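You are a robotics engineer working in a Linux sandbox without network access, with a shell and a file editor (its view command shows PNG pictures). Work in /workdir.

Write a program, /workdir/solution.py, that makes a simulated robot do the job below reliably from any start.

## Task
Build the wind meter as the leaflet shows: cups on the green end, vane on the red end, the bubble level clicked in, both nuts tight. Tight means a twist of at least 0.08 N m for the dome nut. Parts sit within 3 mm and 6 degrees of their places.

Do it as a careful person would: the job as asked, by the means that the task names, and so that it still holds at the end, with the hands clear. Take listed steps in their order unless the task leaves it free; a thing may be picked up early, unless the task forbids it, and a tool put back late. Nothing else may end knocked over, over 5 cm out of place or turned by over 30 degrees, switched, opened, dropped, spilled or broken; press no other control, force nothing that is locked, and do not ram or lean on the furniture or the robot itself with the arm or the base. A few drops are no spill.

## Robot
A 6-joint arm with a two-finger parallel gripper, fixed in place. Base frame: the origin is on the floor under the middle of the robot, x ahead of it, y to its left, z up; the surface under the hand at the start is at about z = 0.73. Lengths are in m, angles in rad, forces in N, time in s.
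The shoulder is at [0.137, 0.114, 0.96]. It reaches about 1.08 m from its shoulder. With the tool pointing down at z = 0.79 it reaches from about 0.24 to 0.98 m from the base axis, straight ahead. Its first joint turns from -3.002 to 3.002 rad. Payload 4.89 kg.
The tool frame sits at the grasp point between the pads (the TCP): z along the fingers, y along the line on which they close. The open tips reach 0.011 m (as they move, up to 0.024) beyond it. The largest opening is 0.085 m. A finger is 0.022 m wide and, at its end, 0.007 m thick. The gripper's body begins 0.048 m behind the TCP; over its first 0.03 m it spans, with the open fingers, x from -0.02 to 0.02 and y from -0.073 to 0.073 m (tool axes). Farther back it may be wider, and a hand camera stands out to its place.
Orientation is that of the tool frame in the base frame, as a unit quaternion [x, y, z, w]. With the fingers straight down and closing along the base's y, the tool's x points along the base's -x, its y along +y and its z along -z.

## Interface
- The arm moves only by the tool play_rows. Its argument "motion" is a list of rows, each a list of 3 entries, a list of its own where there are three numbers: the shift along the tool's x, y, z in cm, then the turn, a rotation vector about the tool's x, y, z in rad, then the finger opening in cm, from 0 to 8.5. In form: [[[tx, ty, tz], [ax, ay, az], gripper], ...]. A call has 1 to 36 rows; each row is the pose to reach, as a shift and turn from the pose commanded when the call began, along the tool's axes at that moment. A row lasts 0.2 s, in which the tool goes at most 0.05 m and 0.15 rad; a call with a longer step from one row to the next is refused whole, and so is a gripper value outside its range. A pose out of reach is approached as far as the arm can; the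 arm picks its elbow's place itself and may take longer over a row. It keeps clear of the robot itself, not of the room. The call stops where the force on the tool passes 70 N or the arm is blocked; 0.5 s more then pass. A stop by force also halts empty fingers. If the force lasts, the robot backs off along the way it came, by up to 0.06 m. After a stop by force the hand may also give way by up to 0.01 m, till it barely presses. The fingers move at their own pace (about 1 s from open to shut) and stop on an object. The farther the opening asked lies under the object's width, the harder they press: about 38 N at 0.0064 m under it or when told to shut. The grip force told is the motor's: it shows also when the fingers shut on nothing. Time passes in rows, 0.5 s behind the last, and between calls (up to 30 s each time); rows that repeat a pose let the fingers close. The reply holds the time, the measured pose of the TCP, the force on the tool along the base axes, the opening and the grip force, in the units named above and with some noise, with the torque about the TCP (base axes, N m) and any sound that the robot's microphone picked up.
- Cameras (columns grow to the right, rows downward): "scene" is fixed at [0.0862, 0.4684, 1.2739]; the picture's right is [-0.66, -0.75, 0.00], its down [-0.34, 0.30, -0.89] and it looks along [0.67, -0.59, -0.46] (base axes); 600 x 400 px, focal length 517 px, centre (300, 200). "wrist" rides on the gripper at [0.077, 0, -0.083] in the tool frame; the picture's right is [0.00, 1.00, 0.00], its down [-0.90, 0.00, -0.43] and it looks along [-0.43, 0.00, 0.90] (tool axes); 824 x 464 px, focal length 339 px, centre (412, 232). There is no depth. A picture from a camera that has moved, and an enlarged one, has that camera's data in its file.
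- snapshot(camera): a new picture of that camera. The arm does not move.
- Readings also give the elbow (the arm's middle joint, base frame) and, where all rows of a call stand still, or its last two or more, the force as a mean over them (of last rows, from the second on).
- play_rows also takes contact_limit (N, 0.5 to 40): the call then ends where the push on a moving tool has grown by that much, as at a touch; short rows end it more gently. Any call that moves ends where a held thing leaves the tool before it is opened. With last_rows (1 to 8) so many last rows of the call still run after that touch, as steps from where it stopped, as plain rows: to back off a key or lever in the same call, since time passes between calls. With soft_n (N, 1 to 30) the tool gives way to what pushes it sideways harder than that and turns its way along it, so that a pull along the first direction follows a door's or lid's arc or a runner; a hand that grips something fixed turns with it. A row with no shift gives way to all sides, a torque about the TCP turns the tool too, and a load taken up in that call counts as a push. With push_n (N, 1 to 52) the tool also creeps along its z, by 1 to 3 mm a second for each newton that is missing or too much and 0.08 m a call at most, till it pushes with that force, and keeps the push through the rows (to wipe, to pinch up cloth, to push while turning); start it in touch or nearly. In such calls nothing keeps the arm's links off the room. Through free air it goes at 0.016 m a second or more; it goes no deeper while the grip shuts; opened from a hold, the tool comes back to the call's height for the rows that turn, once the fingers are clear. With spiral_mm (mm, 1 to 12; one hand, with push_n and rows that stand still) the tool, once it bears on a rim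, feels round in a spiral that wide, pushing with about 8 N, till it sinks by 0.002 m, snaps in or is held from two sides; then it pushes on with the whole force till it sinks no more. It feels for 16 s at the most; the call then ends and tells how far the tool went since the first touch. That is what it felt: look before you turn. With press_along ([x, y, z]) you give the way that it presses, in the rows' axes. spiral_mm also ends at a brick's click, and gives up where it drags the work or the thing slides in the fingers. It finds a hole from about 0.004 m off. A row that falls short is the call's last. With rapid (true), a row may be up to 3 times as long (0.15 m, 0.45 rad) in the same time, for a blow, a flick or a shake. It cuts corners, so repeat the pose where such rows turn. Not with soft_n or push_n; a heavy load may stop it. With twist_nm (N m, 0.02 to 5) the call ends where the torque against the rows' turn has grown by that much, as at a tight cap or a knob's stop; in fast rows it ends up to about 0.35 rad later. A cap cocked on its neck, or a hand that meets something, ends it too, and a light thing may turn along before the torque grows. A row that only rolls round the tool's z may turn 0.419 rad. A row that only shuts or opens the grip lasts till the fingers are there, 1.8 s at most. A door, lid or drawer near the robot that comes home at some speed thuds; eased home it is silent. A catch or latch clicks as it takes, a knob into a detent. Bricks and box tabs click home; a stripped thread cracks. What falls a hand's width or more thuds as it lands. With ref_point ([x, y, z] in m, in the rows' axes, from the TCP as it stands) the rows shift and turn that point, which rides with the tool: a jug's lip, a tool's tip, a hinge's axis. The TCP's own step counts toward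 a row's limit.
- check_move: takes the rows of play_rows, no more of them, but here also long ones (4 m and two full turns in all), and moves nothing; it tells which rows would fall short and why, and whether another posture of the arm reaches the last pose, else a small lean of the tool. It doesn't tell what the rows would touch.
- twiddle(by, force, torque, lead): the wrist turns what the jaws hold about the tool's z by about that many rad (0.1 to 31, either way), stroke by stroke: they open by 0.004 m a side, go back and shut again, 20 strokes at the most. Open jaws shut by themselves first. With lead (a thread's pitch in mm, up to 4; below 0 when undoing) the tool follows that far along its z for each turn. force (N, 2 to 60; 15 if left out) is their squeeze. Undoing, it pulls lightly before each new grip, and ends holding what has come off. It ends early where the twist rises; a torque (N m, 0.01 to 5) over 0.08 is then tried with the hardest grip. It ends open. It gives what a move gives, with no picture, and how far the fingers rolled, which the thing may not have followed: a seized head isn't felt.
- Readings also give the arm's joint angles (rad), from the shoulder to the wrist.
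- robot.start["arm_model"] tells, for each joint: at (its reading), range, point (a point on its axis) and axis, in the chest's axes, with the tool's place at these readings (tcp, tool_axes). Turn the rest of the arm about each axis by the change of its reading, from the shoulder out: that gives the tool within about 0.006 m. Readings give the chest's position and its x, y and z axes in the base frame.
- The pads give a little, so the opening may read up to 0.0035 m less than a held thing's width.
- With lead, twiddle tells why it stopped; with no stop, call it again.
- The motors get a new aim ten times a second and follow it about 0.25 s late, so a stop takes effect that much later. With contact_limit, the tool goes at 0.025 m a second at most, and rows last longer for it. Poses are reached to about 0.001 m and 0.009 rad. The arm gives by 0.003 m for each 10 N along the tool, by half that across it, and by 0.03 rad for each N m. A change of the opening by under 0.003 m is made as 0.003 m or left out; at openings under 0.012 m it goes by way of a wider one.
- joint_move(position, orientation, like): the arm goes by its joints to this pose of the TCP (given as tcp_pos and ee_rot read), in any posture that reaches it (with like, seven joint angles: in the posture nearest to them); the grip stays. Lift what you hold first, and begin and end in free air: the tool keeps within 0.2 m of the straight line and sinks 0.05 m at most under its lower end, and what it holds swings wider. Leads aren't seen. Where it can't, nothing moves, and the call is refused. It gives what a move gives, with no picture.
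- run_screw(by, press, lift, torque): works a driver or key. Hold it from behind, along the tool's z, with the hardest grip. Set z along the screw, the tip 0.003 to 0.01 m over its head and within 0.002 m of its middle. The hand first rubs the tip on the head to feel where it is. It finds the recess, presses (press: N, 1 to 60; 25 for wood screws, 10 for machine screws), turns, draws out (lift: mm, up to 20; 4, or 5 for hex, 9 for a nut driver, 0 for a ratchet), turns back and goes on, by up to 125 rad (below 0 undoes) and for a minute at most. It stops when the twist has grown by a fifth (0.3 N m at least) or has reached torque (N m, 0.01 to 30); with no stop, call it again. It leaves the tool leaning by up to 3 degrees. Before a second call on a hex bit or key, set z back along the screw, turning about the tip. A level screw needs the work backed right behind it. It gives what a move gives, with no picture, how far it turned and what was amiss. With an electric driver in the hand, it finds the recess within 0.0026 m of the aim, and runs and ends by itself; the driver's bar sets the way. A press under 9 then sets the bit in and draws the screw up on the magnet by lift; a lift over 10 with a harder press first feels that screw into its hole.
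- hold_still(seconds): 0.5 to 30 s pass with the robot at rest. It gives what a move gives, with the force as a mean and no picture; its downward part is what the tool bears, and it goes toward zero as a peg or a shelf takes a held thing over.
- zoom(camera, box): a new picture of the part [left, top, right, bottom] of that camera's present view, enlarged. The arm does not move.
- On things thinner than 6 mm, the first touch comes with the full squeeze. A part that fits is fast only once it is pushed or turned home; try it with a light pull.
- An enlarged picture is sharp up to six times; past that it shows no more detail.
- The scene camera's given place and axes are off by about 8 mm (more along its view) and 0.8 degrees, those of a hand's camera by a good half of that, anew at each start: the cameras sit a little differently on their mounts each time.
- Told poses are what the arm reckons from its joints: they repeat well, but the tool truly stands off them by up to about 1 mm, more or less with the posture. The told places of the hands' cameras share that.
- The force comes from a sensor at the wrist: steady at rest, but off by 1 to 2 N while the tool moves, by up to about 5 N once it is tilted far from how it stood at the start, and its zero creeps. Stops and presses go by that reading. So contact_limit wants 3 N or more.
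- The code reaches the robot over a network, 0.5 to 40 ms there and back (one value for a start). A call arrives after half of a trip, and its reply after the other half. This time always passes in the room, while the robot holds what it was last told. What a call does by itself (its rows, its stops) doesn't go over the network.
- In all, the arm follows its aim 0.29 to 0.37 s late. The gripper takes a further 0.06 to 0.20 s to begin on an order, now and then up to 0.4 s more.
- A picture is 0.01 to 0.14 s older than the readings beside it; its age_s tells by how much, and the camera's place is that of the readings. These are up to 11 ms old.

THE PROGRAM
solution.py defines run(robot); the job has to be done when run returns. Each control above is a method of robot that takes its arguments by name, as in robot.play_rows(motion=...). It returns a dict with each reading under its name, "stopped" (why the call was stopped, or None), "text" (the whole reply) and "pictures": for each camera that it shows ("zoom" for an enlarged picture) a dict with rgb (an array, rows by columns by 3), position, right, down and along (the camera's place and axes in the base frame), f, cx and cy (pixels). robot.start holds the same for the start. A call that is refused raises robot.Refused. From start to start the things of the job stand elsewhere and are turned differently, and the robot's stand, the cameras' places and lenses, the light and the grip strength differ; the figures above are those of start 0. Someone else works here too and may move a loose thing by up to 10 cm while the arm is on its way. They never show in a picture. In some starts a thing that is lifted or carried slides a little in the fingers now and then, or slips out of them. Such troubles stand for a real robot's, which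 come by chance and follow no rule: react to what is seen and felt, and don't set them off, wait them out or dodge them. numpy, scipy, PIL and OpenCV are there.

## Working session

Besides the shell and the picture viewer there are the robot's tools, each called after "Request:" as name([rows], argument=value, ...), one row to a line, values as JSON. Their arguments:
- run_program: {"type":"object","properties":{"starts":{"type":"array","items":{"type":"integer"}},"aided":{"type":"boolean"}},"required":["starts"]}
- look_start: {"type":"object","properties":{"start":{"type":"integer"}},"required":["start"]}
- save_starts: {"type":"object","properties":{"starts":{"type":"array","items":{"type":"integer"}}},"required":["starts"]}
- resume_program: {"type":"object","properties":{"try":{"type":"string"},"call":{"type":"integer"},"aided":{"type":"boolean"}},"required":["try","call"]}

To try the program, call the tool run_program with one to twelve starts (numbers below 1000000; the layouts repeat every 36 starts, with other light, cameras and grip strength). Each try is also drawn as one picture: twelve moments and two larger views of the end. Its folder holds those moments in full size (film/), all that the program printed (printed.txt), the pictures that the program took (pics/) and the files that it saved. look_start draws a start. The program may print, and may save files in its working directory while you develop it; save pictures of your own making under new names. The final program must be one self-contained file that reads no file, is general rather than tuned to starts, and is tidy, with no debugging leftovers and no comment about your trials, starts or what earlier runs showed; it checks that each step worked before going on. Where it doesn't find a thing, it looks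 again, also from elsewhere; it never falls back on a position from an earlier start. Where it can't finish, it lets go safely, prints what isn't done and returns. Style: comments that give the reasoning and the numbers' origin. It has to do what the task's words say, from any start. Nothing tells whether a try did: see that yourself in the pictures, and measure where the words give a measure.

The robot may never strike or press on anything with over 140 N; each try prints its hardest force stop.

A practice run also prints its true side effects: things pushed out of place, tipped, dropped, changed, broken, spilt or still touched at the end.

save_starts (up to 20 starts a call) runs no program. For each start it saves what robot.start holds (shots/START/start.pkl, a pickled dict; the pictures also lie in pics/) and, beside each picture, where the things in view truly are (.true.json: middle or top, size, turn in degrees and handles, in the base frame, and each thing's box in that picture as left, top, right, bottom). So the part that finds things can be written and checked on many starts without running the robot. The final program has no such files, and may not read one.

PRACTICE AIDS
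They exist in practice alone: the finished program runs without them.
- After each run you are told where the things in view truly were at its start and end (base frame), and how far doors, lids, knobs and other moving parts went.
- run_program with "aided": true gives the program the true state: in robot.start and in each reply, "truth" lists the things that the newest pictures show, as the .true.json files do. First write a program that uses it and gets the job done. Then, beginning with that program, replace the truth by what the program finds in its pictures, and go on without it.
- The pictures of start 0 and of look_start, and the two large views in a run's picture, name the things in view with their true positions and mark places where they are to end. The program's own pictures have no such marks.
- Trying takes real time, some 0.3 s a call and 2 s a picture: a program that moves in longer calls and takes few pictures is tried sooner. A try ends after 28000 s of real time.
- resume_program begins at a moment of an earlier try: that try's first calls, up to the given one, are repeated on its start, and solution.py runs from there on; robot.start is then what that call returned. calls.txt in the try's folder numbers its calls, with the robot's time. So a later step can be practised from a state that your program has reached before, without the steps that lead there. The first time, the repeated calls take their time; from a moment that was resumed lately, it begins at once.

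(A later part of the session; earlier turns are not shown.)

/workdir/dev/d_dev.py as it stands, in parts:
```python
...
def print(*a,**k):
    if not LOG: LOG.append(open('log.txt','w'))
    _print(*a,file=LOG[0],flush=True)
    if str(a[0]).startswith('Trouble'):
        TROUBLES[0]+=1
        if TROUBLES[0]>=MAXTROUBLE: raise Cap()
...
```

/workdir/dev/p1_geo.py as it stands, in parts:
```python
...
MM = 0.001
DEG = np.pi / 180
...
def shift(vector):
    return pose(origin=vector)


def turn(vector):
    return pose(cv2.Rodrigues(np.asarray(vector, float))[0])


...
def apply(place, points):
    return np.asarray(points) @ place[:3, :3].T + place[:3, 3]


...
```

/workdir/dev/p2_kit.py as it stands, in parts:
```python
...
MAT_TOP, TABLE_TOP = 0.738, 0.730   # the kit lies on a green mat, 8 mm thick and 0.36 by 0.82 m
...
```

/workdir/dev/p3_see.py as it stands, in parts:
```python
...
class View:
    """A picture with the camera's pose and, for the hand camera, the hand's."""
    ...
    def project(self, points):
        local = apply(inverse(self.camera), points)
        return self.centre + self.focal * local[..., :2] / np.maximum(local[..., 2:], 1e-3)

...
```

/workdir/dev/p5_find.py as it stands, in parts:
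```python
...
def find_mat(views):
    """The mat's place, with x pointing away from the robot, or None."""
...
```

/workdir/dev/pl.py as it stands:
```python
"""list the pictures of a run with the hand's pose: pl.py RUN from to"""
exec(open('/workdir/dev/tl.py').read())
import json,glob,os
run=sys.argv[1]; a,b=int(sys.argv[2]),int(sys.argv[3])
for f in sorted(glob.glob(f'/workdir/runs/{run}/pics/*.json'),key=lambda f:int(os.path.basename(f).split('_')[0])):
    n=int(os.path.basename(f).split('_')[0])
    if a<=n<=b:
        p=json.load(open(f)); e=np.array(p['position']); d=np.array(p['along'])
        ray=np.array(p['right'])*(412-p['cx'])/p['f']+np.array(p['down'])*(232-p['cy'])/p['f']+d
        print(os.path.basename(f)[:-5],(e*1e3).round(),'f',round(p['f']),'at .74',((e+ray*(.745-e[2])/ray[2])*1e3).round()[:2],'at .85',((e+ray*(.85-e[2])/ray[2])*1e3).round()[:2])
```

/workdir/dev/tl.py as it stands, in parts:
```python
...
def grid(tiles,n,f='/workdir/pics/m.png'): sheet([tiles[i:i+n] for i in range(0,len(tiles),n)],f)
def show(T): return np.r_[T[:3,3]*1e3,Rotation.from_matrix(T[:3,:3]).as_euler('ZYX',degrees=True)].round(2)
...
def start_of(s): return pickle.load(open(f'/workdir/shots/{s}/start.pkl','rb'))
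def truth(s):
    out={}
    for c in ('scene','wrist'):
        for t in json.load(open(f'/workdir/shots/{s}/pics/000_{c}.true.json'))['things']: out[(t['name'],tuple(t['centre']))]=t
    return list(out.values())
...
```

```bash
cd /workdir/dev; grep -n -B6 -A3 "passed its limit" ../runs/040_start23/log.txt | cut -c1-420; grep -n -B4 -A3 "passed its limit" ../runs/040_start25/log.txt | cut -c1-420; python pl.py 040_start23 555 570; python pl.py 040_start25 232 250; python pl.py 040_start25 545 600; ls ../runs/040_start25/film ../runs/040_start23/film; sed -n 236,240p ../runs/040_start25/calls.txt
```

```text
193-      tile 52 seen
194-Trouble: the ball bearing is not where it was
195-   again 16 of 16 [('ball bear', np.float64(0.39))]
196-   spots [(1.04, [765.0, -309.0]), (1.04, [755.0, -255.0]), (1.03, [755.0, -291.0]), (0.99, [835.0, -263.0]), (0.97, [829.0, -289.0]), (0.86, [765.0, -273.0])]
197-   hunt ball bearing [ 828.9 -288.9] 33 0.39 [ 827.1 -278.3  772.9  -10.6   55.9   -6.9]
198-      tile 53 hunt 0.39
199:      [563 play_rows] stopped in row 27: the force on the tool passed its limit at 83 N (the readings are from after the stop); the commanded pose is now the measured one
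200-Trouble: there is no free way for the arm
201-RESULT ball bearing rack LOST there is no free way for the arm troubles 4 calls 423 563 wall 426 [(0.653, 0.155, 0.752), (0.798, -0.306, 0.747)]
202-## vane tail call 563 t 1308.5 wall 1303
62-      tile 17 seen
63-Trouble: the wind cup is not where it was
64-   again 16 of 16 [('wind cup', np.float64(0.35)), ('bubble le', np.float64(0.31)), ('dome nut', np.float64(0.29))]
65-   spots [(0.58, [746.0, -61.0]), (0.17, [750.0, -133.0]), (0.13, [938.0, -193.0]), (0.13, [682.0, -109.0]), (0.1, [962.0, -333.0]), (0.1, [863.0, 375.0])]
66:      [238 play_rows] stopped in row 32: the force on the tool passed its limit at 82 N (the readings are from after the stop); the commanded pose is now the measured one
67-   hunt wind cup [ 786. -369.] 33 0.35 [ 791.2 -322.   744.5  -98.9  -11.8   17.4]
68-      tile 18 hunt 0.35
69-   hunt wind cup [921.5 331.1] 0 0.16 [875.4 320.8 754.7  32.9  12.2 120.5]
555_zoom [ 567.  257. 1109.] f 508 at .74 [649. 256.] at .85 [625. 256.]
557_zoom [ 777.  257. 1109.] f 508 at .74 [858. 257.] at .85 [835. 257.]
559_zoom [ 778.  -23. 1109.] f 508 at .74 [859. -23.] at .85 [835. -23.]
561_zoom [ 778. -304. 1110.] f 508 at .74 [ 859. -303.] at .85 [ 836. -304.]
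563_zoom [ 774. -314.  924.] f 970 at .74 [ 760. -306.] at .85 [ 768. -311.]
565_zoom [ 771. -205.  922.] f 1005 at .74 [ 764. -332.] at .85 [ 768. -257.]
567_zoom [ 764. -289.  924.] f 977 at .74 [ 751. -279.] at .85 [ 759. -285.]
569_zoom [ 668. -228.  923.] f 1008 at .74 [ 775. -295.] at .85 [ 711. -255.]
232_zoom [717. 336. 915.] f 602 at .74 [847. 376.] at .85 [767. 351.]
234_zoom [ 855. -276. 1027.] f 647 at .74 [ 960. -332.] at .85 [ 921. -311.]
236_zoom [ 778. -340.  986.] f 666 at .74 [ 961. -334.] at .85 [ 881. -336.]
239_zoom [446. 321. 926.] f 552 at .74 [477. 337.] at .85 [459. 328.]
241_zoom [369. 345. 891.] f 712 at .74 [479. 332.] at .85 [400. 341.]
243_zoom [ 590. -405. 1118.] f 508 at .74 [ 594. -405.] at .85 [ 593. -405.]
245_zoom [ 590. -125. 1118.] f 508 at .74 [ 594. -125.] at .85 [ 593. -125.]
247_zoom [ 590.  155. 1118.] f 508 at .74 [594. 155.] at .85 [592. 155.]
249_zoom [ 773.  155. 1117.] f 508 at .74 [803. 156.] at .85 [795. 155.]
549_zoom [ 512. -406. 1109.] f 508 at .74 [ 595. -404.] at .85 [ 571. -405.]
551_zoom [ 512. -125. 1110.] f 508 at .74 [ 593. -124.] at .85 [ 569. -124.]
553_zoom [ 511.  154. 1110.] f 508 at .74 [592. 156.] at .85 [569. 156.]
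555_zoom [ 721.  155. 1110.] f 508 at .74 [802. 156.] at .85 [779. 156.]
557_zoom [ 722. -125. 1110.] f 508 at .74 [ 803. -123.] at .85 [ 780. -124.]
559_zoom [ 722. -406. 1110.] f 508 at .74 [ 803. -404.] at .85 [ 780. -405.]
562_zoom [ 769. -428.  918.] f 832 at .74 [ 794. -441.] at .85 [ 779. -433.]
564_zoom [ 702. -430.  892.] f 1056 at .74 [ 801. -445.] at .85 [ 730. -434.]
569_zoom [ 805. -519.  846.] f 1336 at .74 [ 799. -483.] at .85 [ 805. -520.]
574_zoom [ 389. -405. 1060.] f 508 at .74 [ 590. -405.] at .85 [ 523. -405.]
576_zoom [ 388. -125. 1059.] f 508 at .74 [ 588. -125.] at .85 [ 521. -125.]
578_zoom [ 387.  155. 1058.] f 508 at .74 [589. 154.] at .85 [521. 155.]
580_zoom [ 598.  155. 1059.] f 508 at .74 [800. 155.] at .85 [732. 155.]
582_zoom [ 598. -125. 1059.] f 508 at .74 [ 800. -124.] at .85 [ 733. -124.]
584_zoom [ 598. -405. 1060.] f 508 at .74 [ 800. -404.] at .85 [ 733. -405.]
586_zoom [ 512. -406. 1109.] f 508 at .74 [ 594. -405.] at .85 [ 570. -405.]
588_zoom [ 510. -125. 1108.] f 508 at .74 [ 592. -124.] at .85 [ 569. -125.]
590_zoom [ 510.  155. 1108.] f 508 at .74 [592. 156.] at .85 [568. 156.]
593_zoom [ 721.  156. 1111.] f 508 at .74 [802. 155.] at .85 [778. 155.]
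595_zoom [ 720. -125. 1112.] f 508 at .74 [ 801. -126.] at .85 [ 778. -126.]
598_zoom [ 721. -406. 1110.] f 508 at .74 [ 803. -404.] at .85 [ 780. -405.]
600_zoom [ 774. -414.  943.] f 514 at .74 [ 807. -440.] at .85 [ 790. -427.]
../runs/040_start23/film:
00_0s.png
01_58s.png
02_119s.png
03_175s.png
04_229s.png
05_291s.png
06_398s.png
07_521s.png
08_644s.png
09_817s.png
10_1060s.png
11_1308s.png

../runs/040_start25/film:
00_0s.png
01_50s.png
02_116s.png
03_146s.png
04_213s.png
05_288s.png
06_441s.png
07_603s.png
08_833s.png
09_1069s.png
10_1433s.png
11_1717s.png
236 739.9 s play_rows
237 739.9 s zoom
238 746.8 s play_rows
239 750.4 s play_rows
240 751.7 s play_rows
```

```bash
cd /workdir/runs; python - <<'E'
import cv2,numpy as np
a=cv2.imread('040_start23/film.png')[600:]; b=cv2.imread('040_start25/film.png')[600:]
cv2.imwrite('/tmp/a.png',np.vstack([a,b]))
E
```

```text
(no output)
```

View /tmp/a.png

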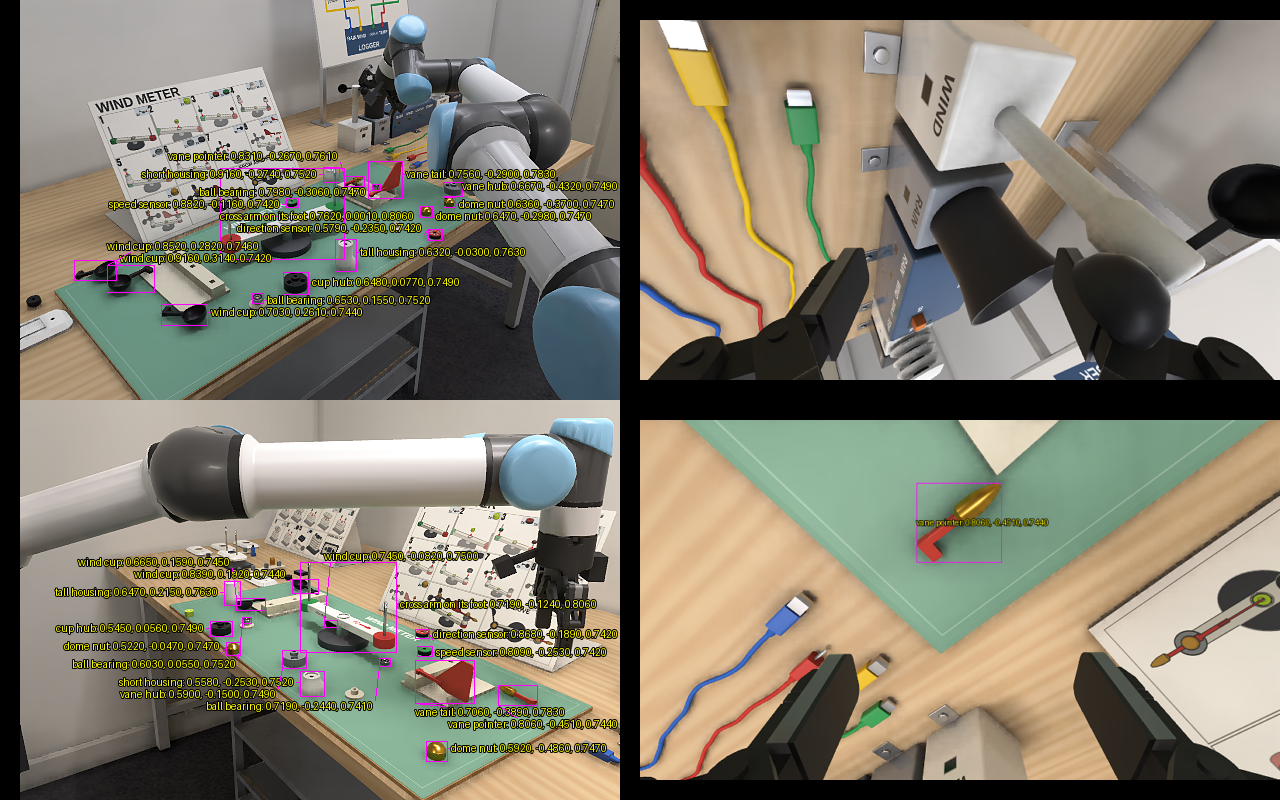

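```bash
cd /workdir/dev; python pl.py 040_start25 250 275; python - <<'E'
exec(open('/workdir/dev/tl.py').read())
ims=[cv2.resize(start_of(s)['pictures']['scene']['rgb'],(600,400)) for s in (0,4,9,22,23,24)]
grid(ims,3,'/tmp/a.png')
E
```

```text
251_zoom [ 773. -125. 1117.] f 508 at .74 [ 803. -124.] at .85 [ 795. -124.]
253_zoom [ 721. -406. 1110.] f 508 at .74 [ 802. -404.] at .85 [ 778. -405.]
256_zoom [ 511. -405. 1110.] f 508 at .74 [ 592. -404.] at .85 [ 569. -404.]
258_zoom [ 511. -126. 1110.] f 508 at .74 [ 592. -124.] at .85 [ 569. -125.]
260_zoom [ 511.  155. 1110.] f 508 at .74 [592. 156.] at .85 [568. 156.]
262_zoom [ 721.  154. 1109.] f 508 at .74 [801. 155.] at .85 [778. 155.]
264_zoom [ 721. -126. 1110.] f 508 at .74 [ 802. -124.] at .85 [ 778. -125.]
266_zoom [ 721. -406. 1110.] f 508 at .74 [ 801. -404.] at .85 [ 778. -405.]
269_zoom [ 888. -618.  958.] f 580 at .74 [ 964. -635.] at .85 [ 927. -627.]
273_zoom [ 743. -337. 1041.] f 659 at .74 [ 778. -362.] at .85 [ 765. -353.]
275_zoom [ 638. -261.  978.] f 708 at .74 [ 779. -363.] at .85 [ 715. -317.]
```

View /tmp/a.png

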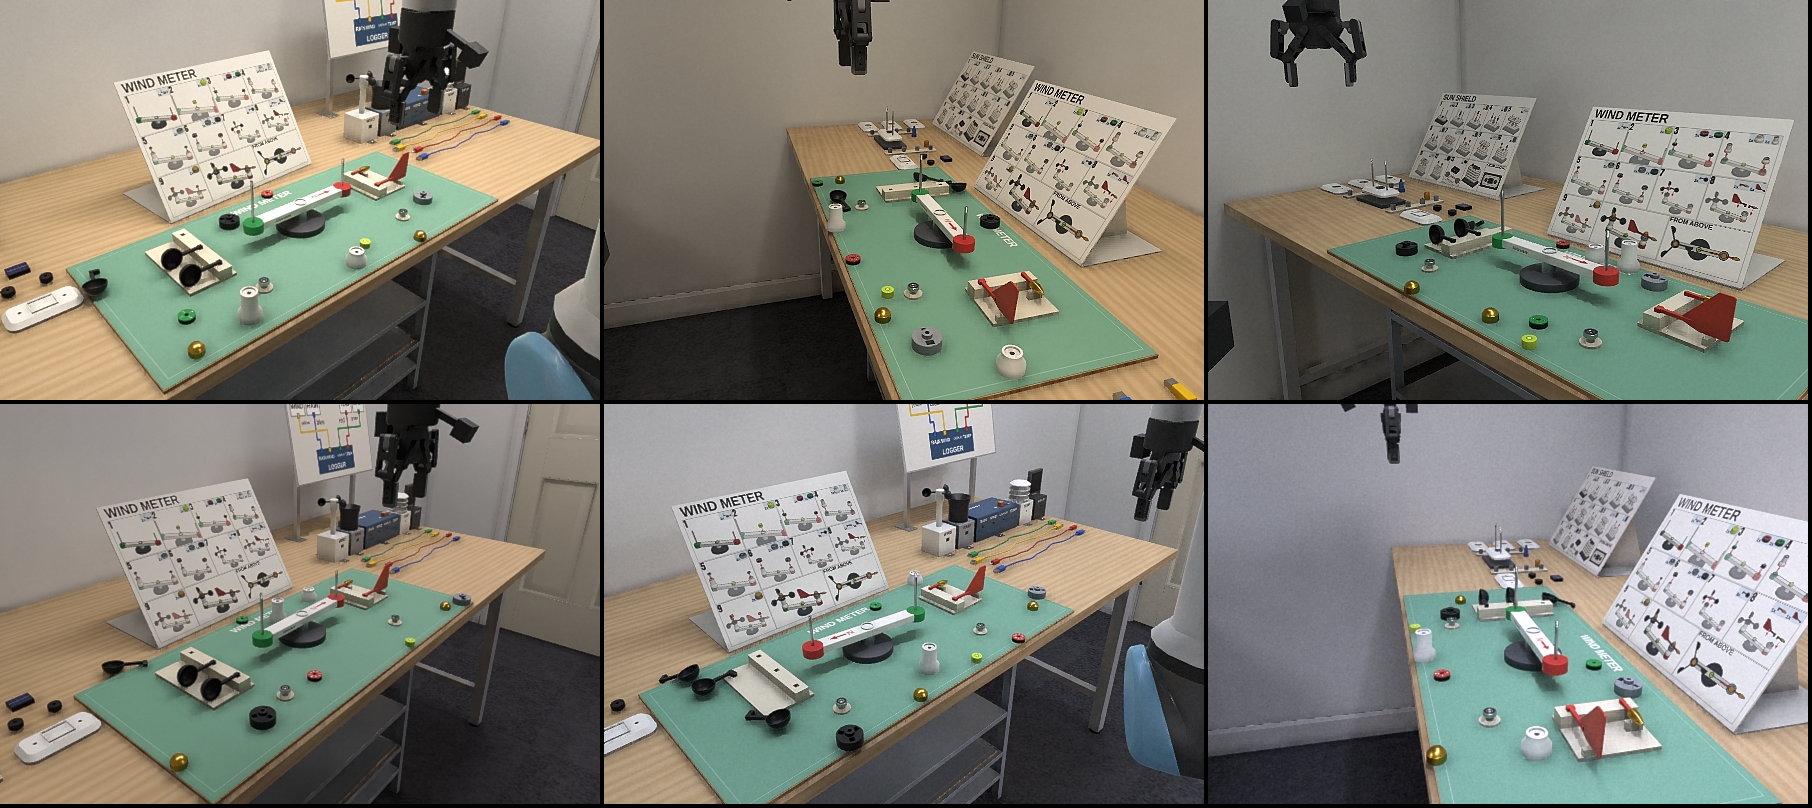

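```bash
cd /workdir/dev; python - <<'E'
exec(open('/workdir/dev/tl.py').read())
rows=[]
for s,box in ((23,(270,0,500,190)),(0,(300,0,530,190)),(9,(90,70,360,250)),(24,(240,50,480,220))):
    v=View(start_of(s)['pictures']['scene']); mat=find_mat([v])
    tr=[t for t in truth(s) if 'board' in t['name']]
    if tr: mat=shift([*tr[0]['centre'][:2],MAT_TOP])@turn((tr[0]['yaw']+90)*DEG*Z)
    print(s,show(mat),bool(tr))
    k=4; im=cv2.resize(v.rgb[box[1]:box[3],box[0]:box[2]],None,fx=k,fy=k,interpolation=cv2.INTER_CUBIC)
    P=lambda p: tuple(((v.project(apply(mat,np.array(p)*MM))+.5-box[:2])*k).astype(int))
    sg=-1 if s in(23,0) else 1
    for x in range(-200,451,50):
        cv2.line(im,P((x,sg*400,-8)),P((x,sg*900,-8)),(0,0,255),1); cv2.putText(im,str(x),P((x,sg*400,-8)),0,.4,(255,0,0))
    for y in range(400,901,50):
        cv2.line(im,P((-200,sg*y,-8)),P((450,sg*y,-8)),(0,0,255),1); cv2.putText(im,str(y),P((0,sg*y,-8)),0,.4,(255,0,255))
    x,y=(250,-500) if sg<0 else (50,700)
    for z in range(0,301,50): cv2.putText(im,'-%d'%z,P((x,y,z)),0,.4,(255,0,0))
    rows.append(im)
grid(rows,2,'/tmp/a.png')
E
```

```text
23 [752.89 -37.12 738.    -0.19   0.     0.  ] False
0 [ 760.29 -145.94  738.      0.15    0.      0.  ] False
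9 [ 383.54 -619.92  738.    -46.19    0.      0.  ] False
24 [ 763.98 -130.12  738.     -0.11    0.      0.  ] False
```

View /tmp/a.png

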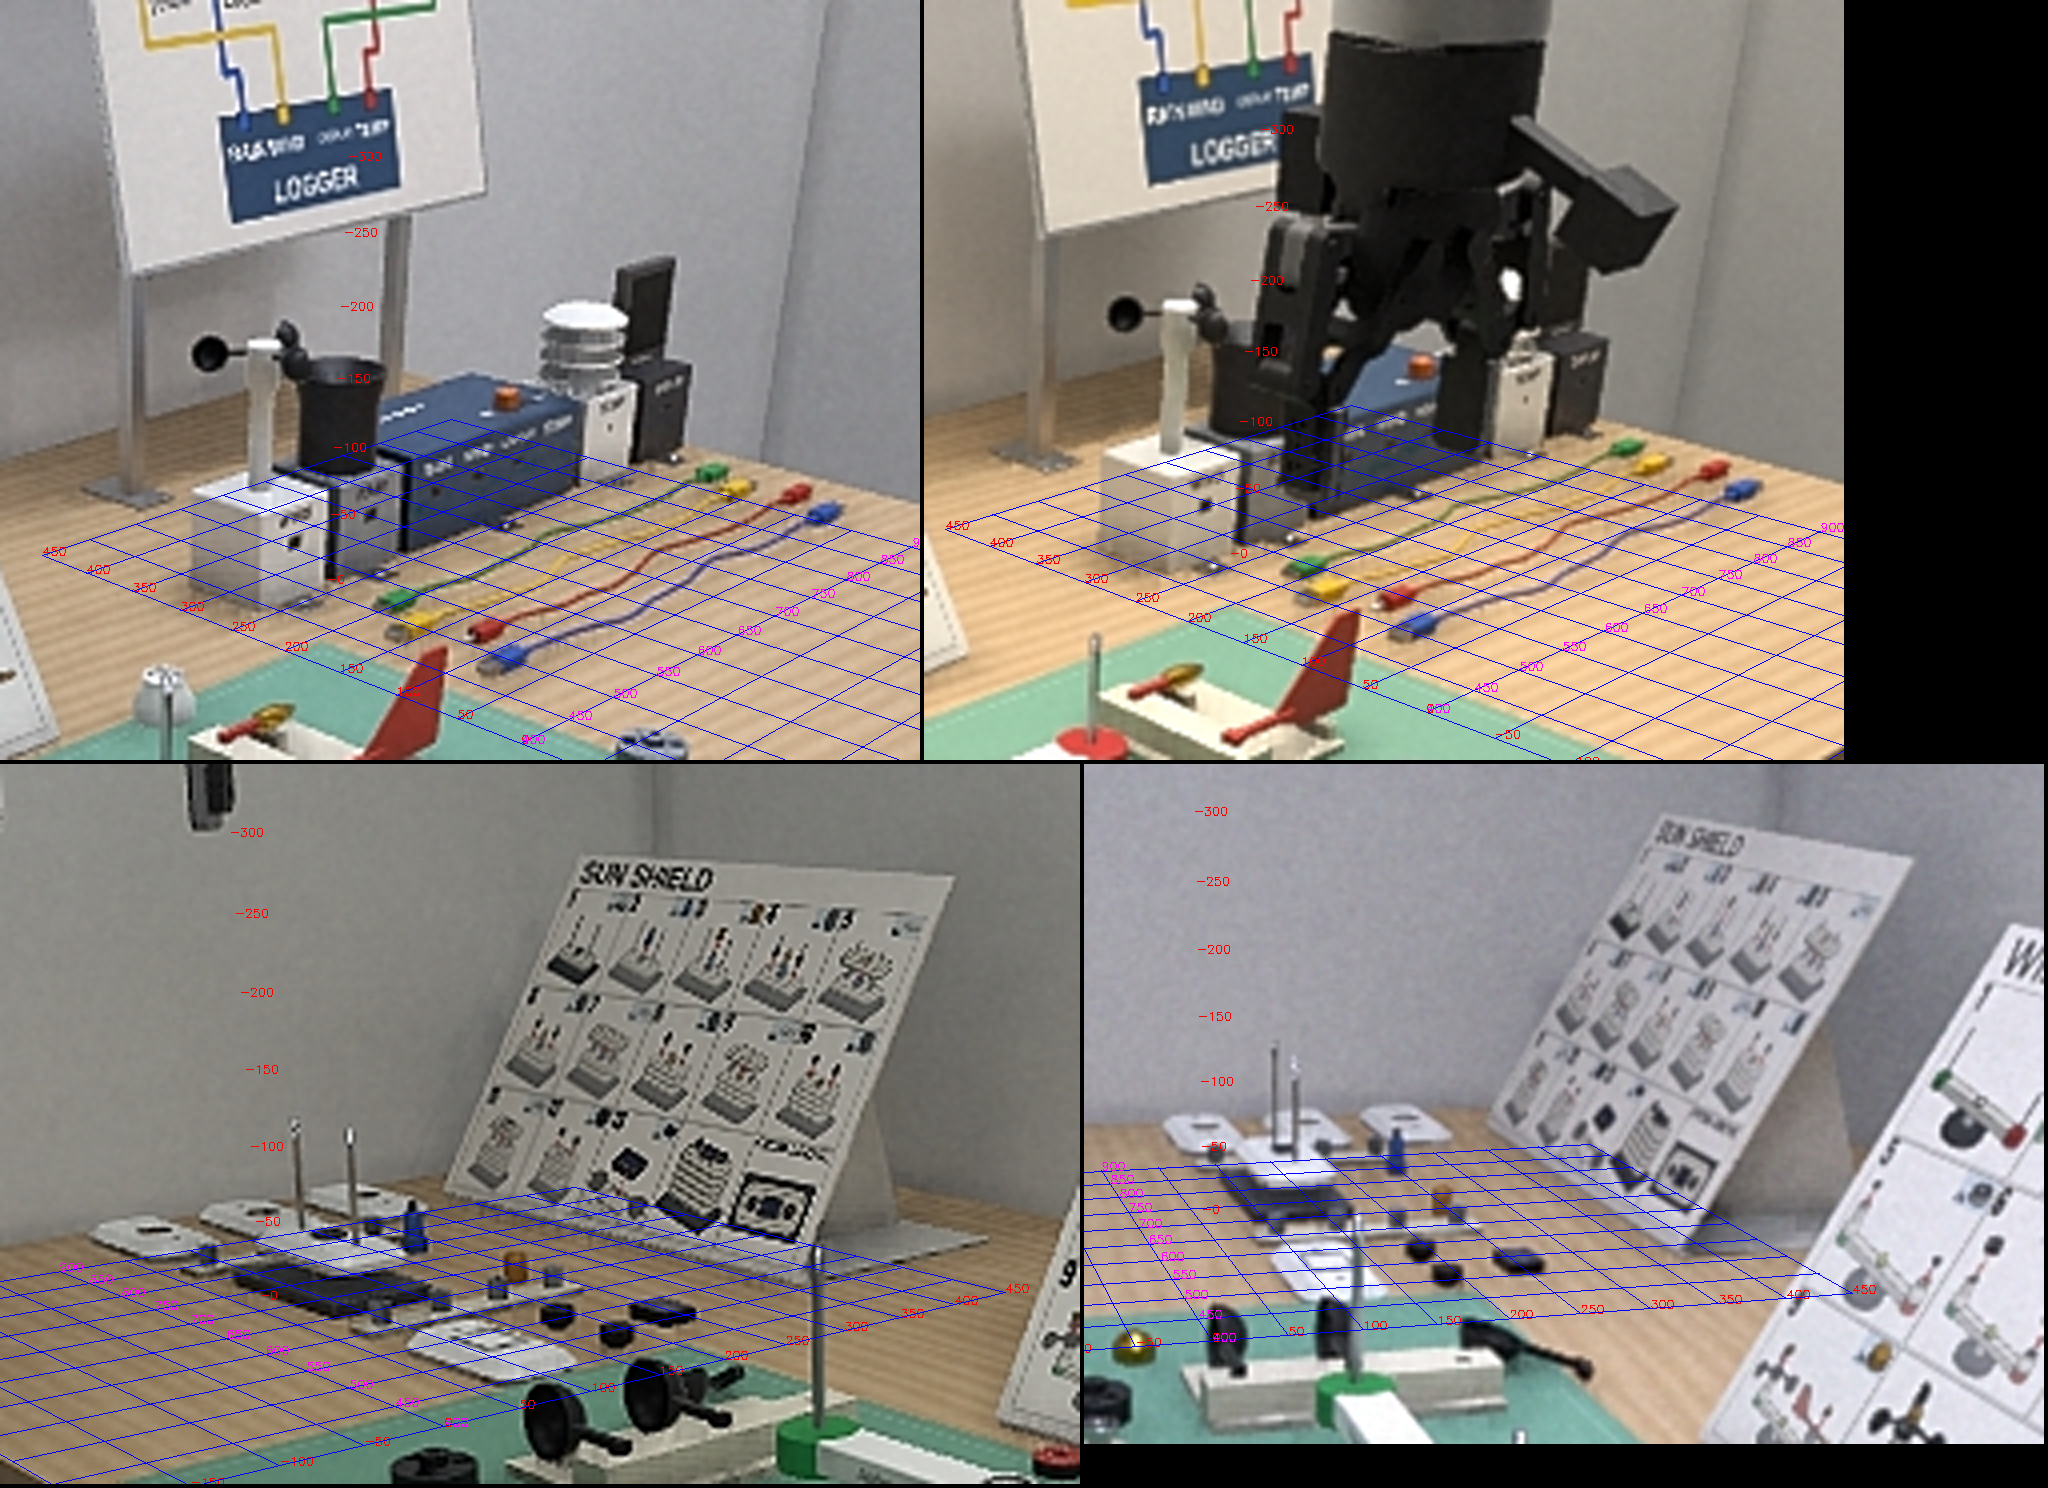

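```bash
cd /workdir/runs/040_start25; grep -n -A1 "hunt wind cup \[745\|hunt vane pointer" log.txt | grep tile; python - <<'E'
import cv2,numpy as np,re
L=open('log.txt').read().split('\n'); ids=[int(L[i+1].split()[1]) for i,l in enumerate(L) if 'hunt wind cup [745' in l][:1]
ims=[cv2.resize(cv2.imread('t%03d_%d.jpg'%(n,k)),(500,500)) for n in ids for k in (0,1)]
ims.append(cv2.resize(cv2.imread('pics/269_zoom.png'),(888,500)))
cv2.imwrite('/tmp/a.png',np.hstack(ims))
E
```

```text
45-      tile 10 hunt 0.44
79-      tile 22 hunt 0.46
156-      tile 43 hunt 0.70
```

View /tmp/a.png

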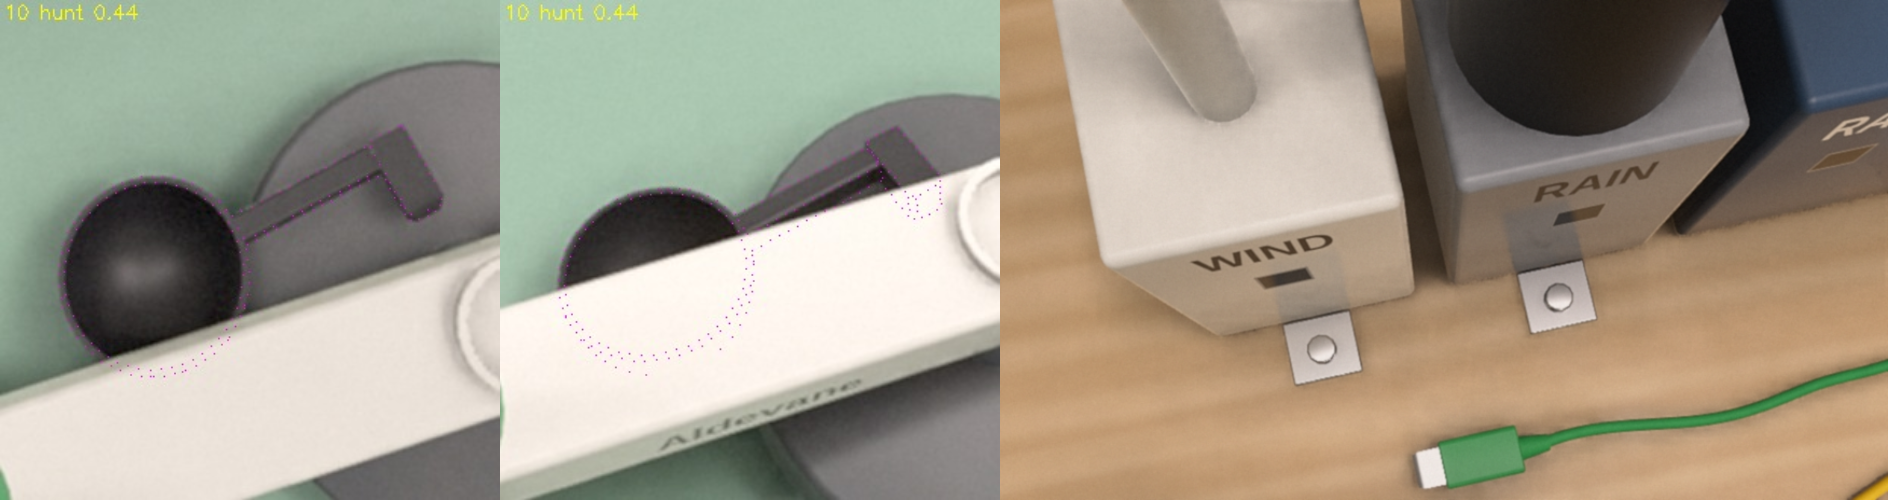

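```bash
cd /workdir/dev; wc -l p*_*.py; cat final.sh; cat mk.sh; ls /workdir; ls /workdir/runs 2>/dev/null | tail -5
```

```text
   245 p1_geo.py
   123 p2_kit.py
   202 p3_see.py
   225 p4_arm.py
   340 p5_find.py
   295 p6_bench.py
   458 p7_hand.py
   761 p8_job.py
    16 p9_run.py
  2665 total
#!/bin/bash
# final build: all parts without the development lines
cd /workdir/dev; cat p[1-9]*.py | grep -v '#DEV' > ${1:-../solution.py}; python -m py_compile ${1:-../solution.py} && wc ${1:-../solution.py}
#!/bin/bash
cd /workdir/dev; cat p[0-9]*.py d_dev.py "$@" > ../solution.py; python -m pyflakes ../solution.py 2>/dev/null | head; python -m py_compile ../solution.py
__pycache__
bak24
bak28
bak30
bak31
dev
final_v1.py
final_v2.py
pics
runs
shots
solution.py
start0
038_start23
038_start24
038_start25
040_start23
040_start25
```

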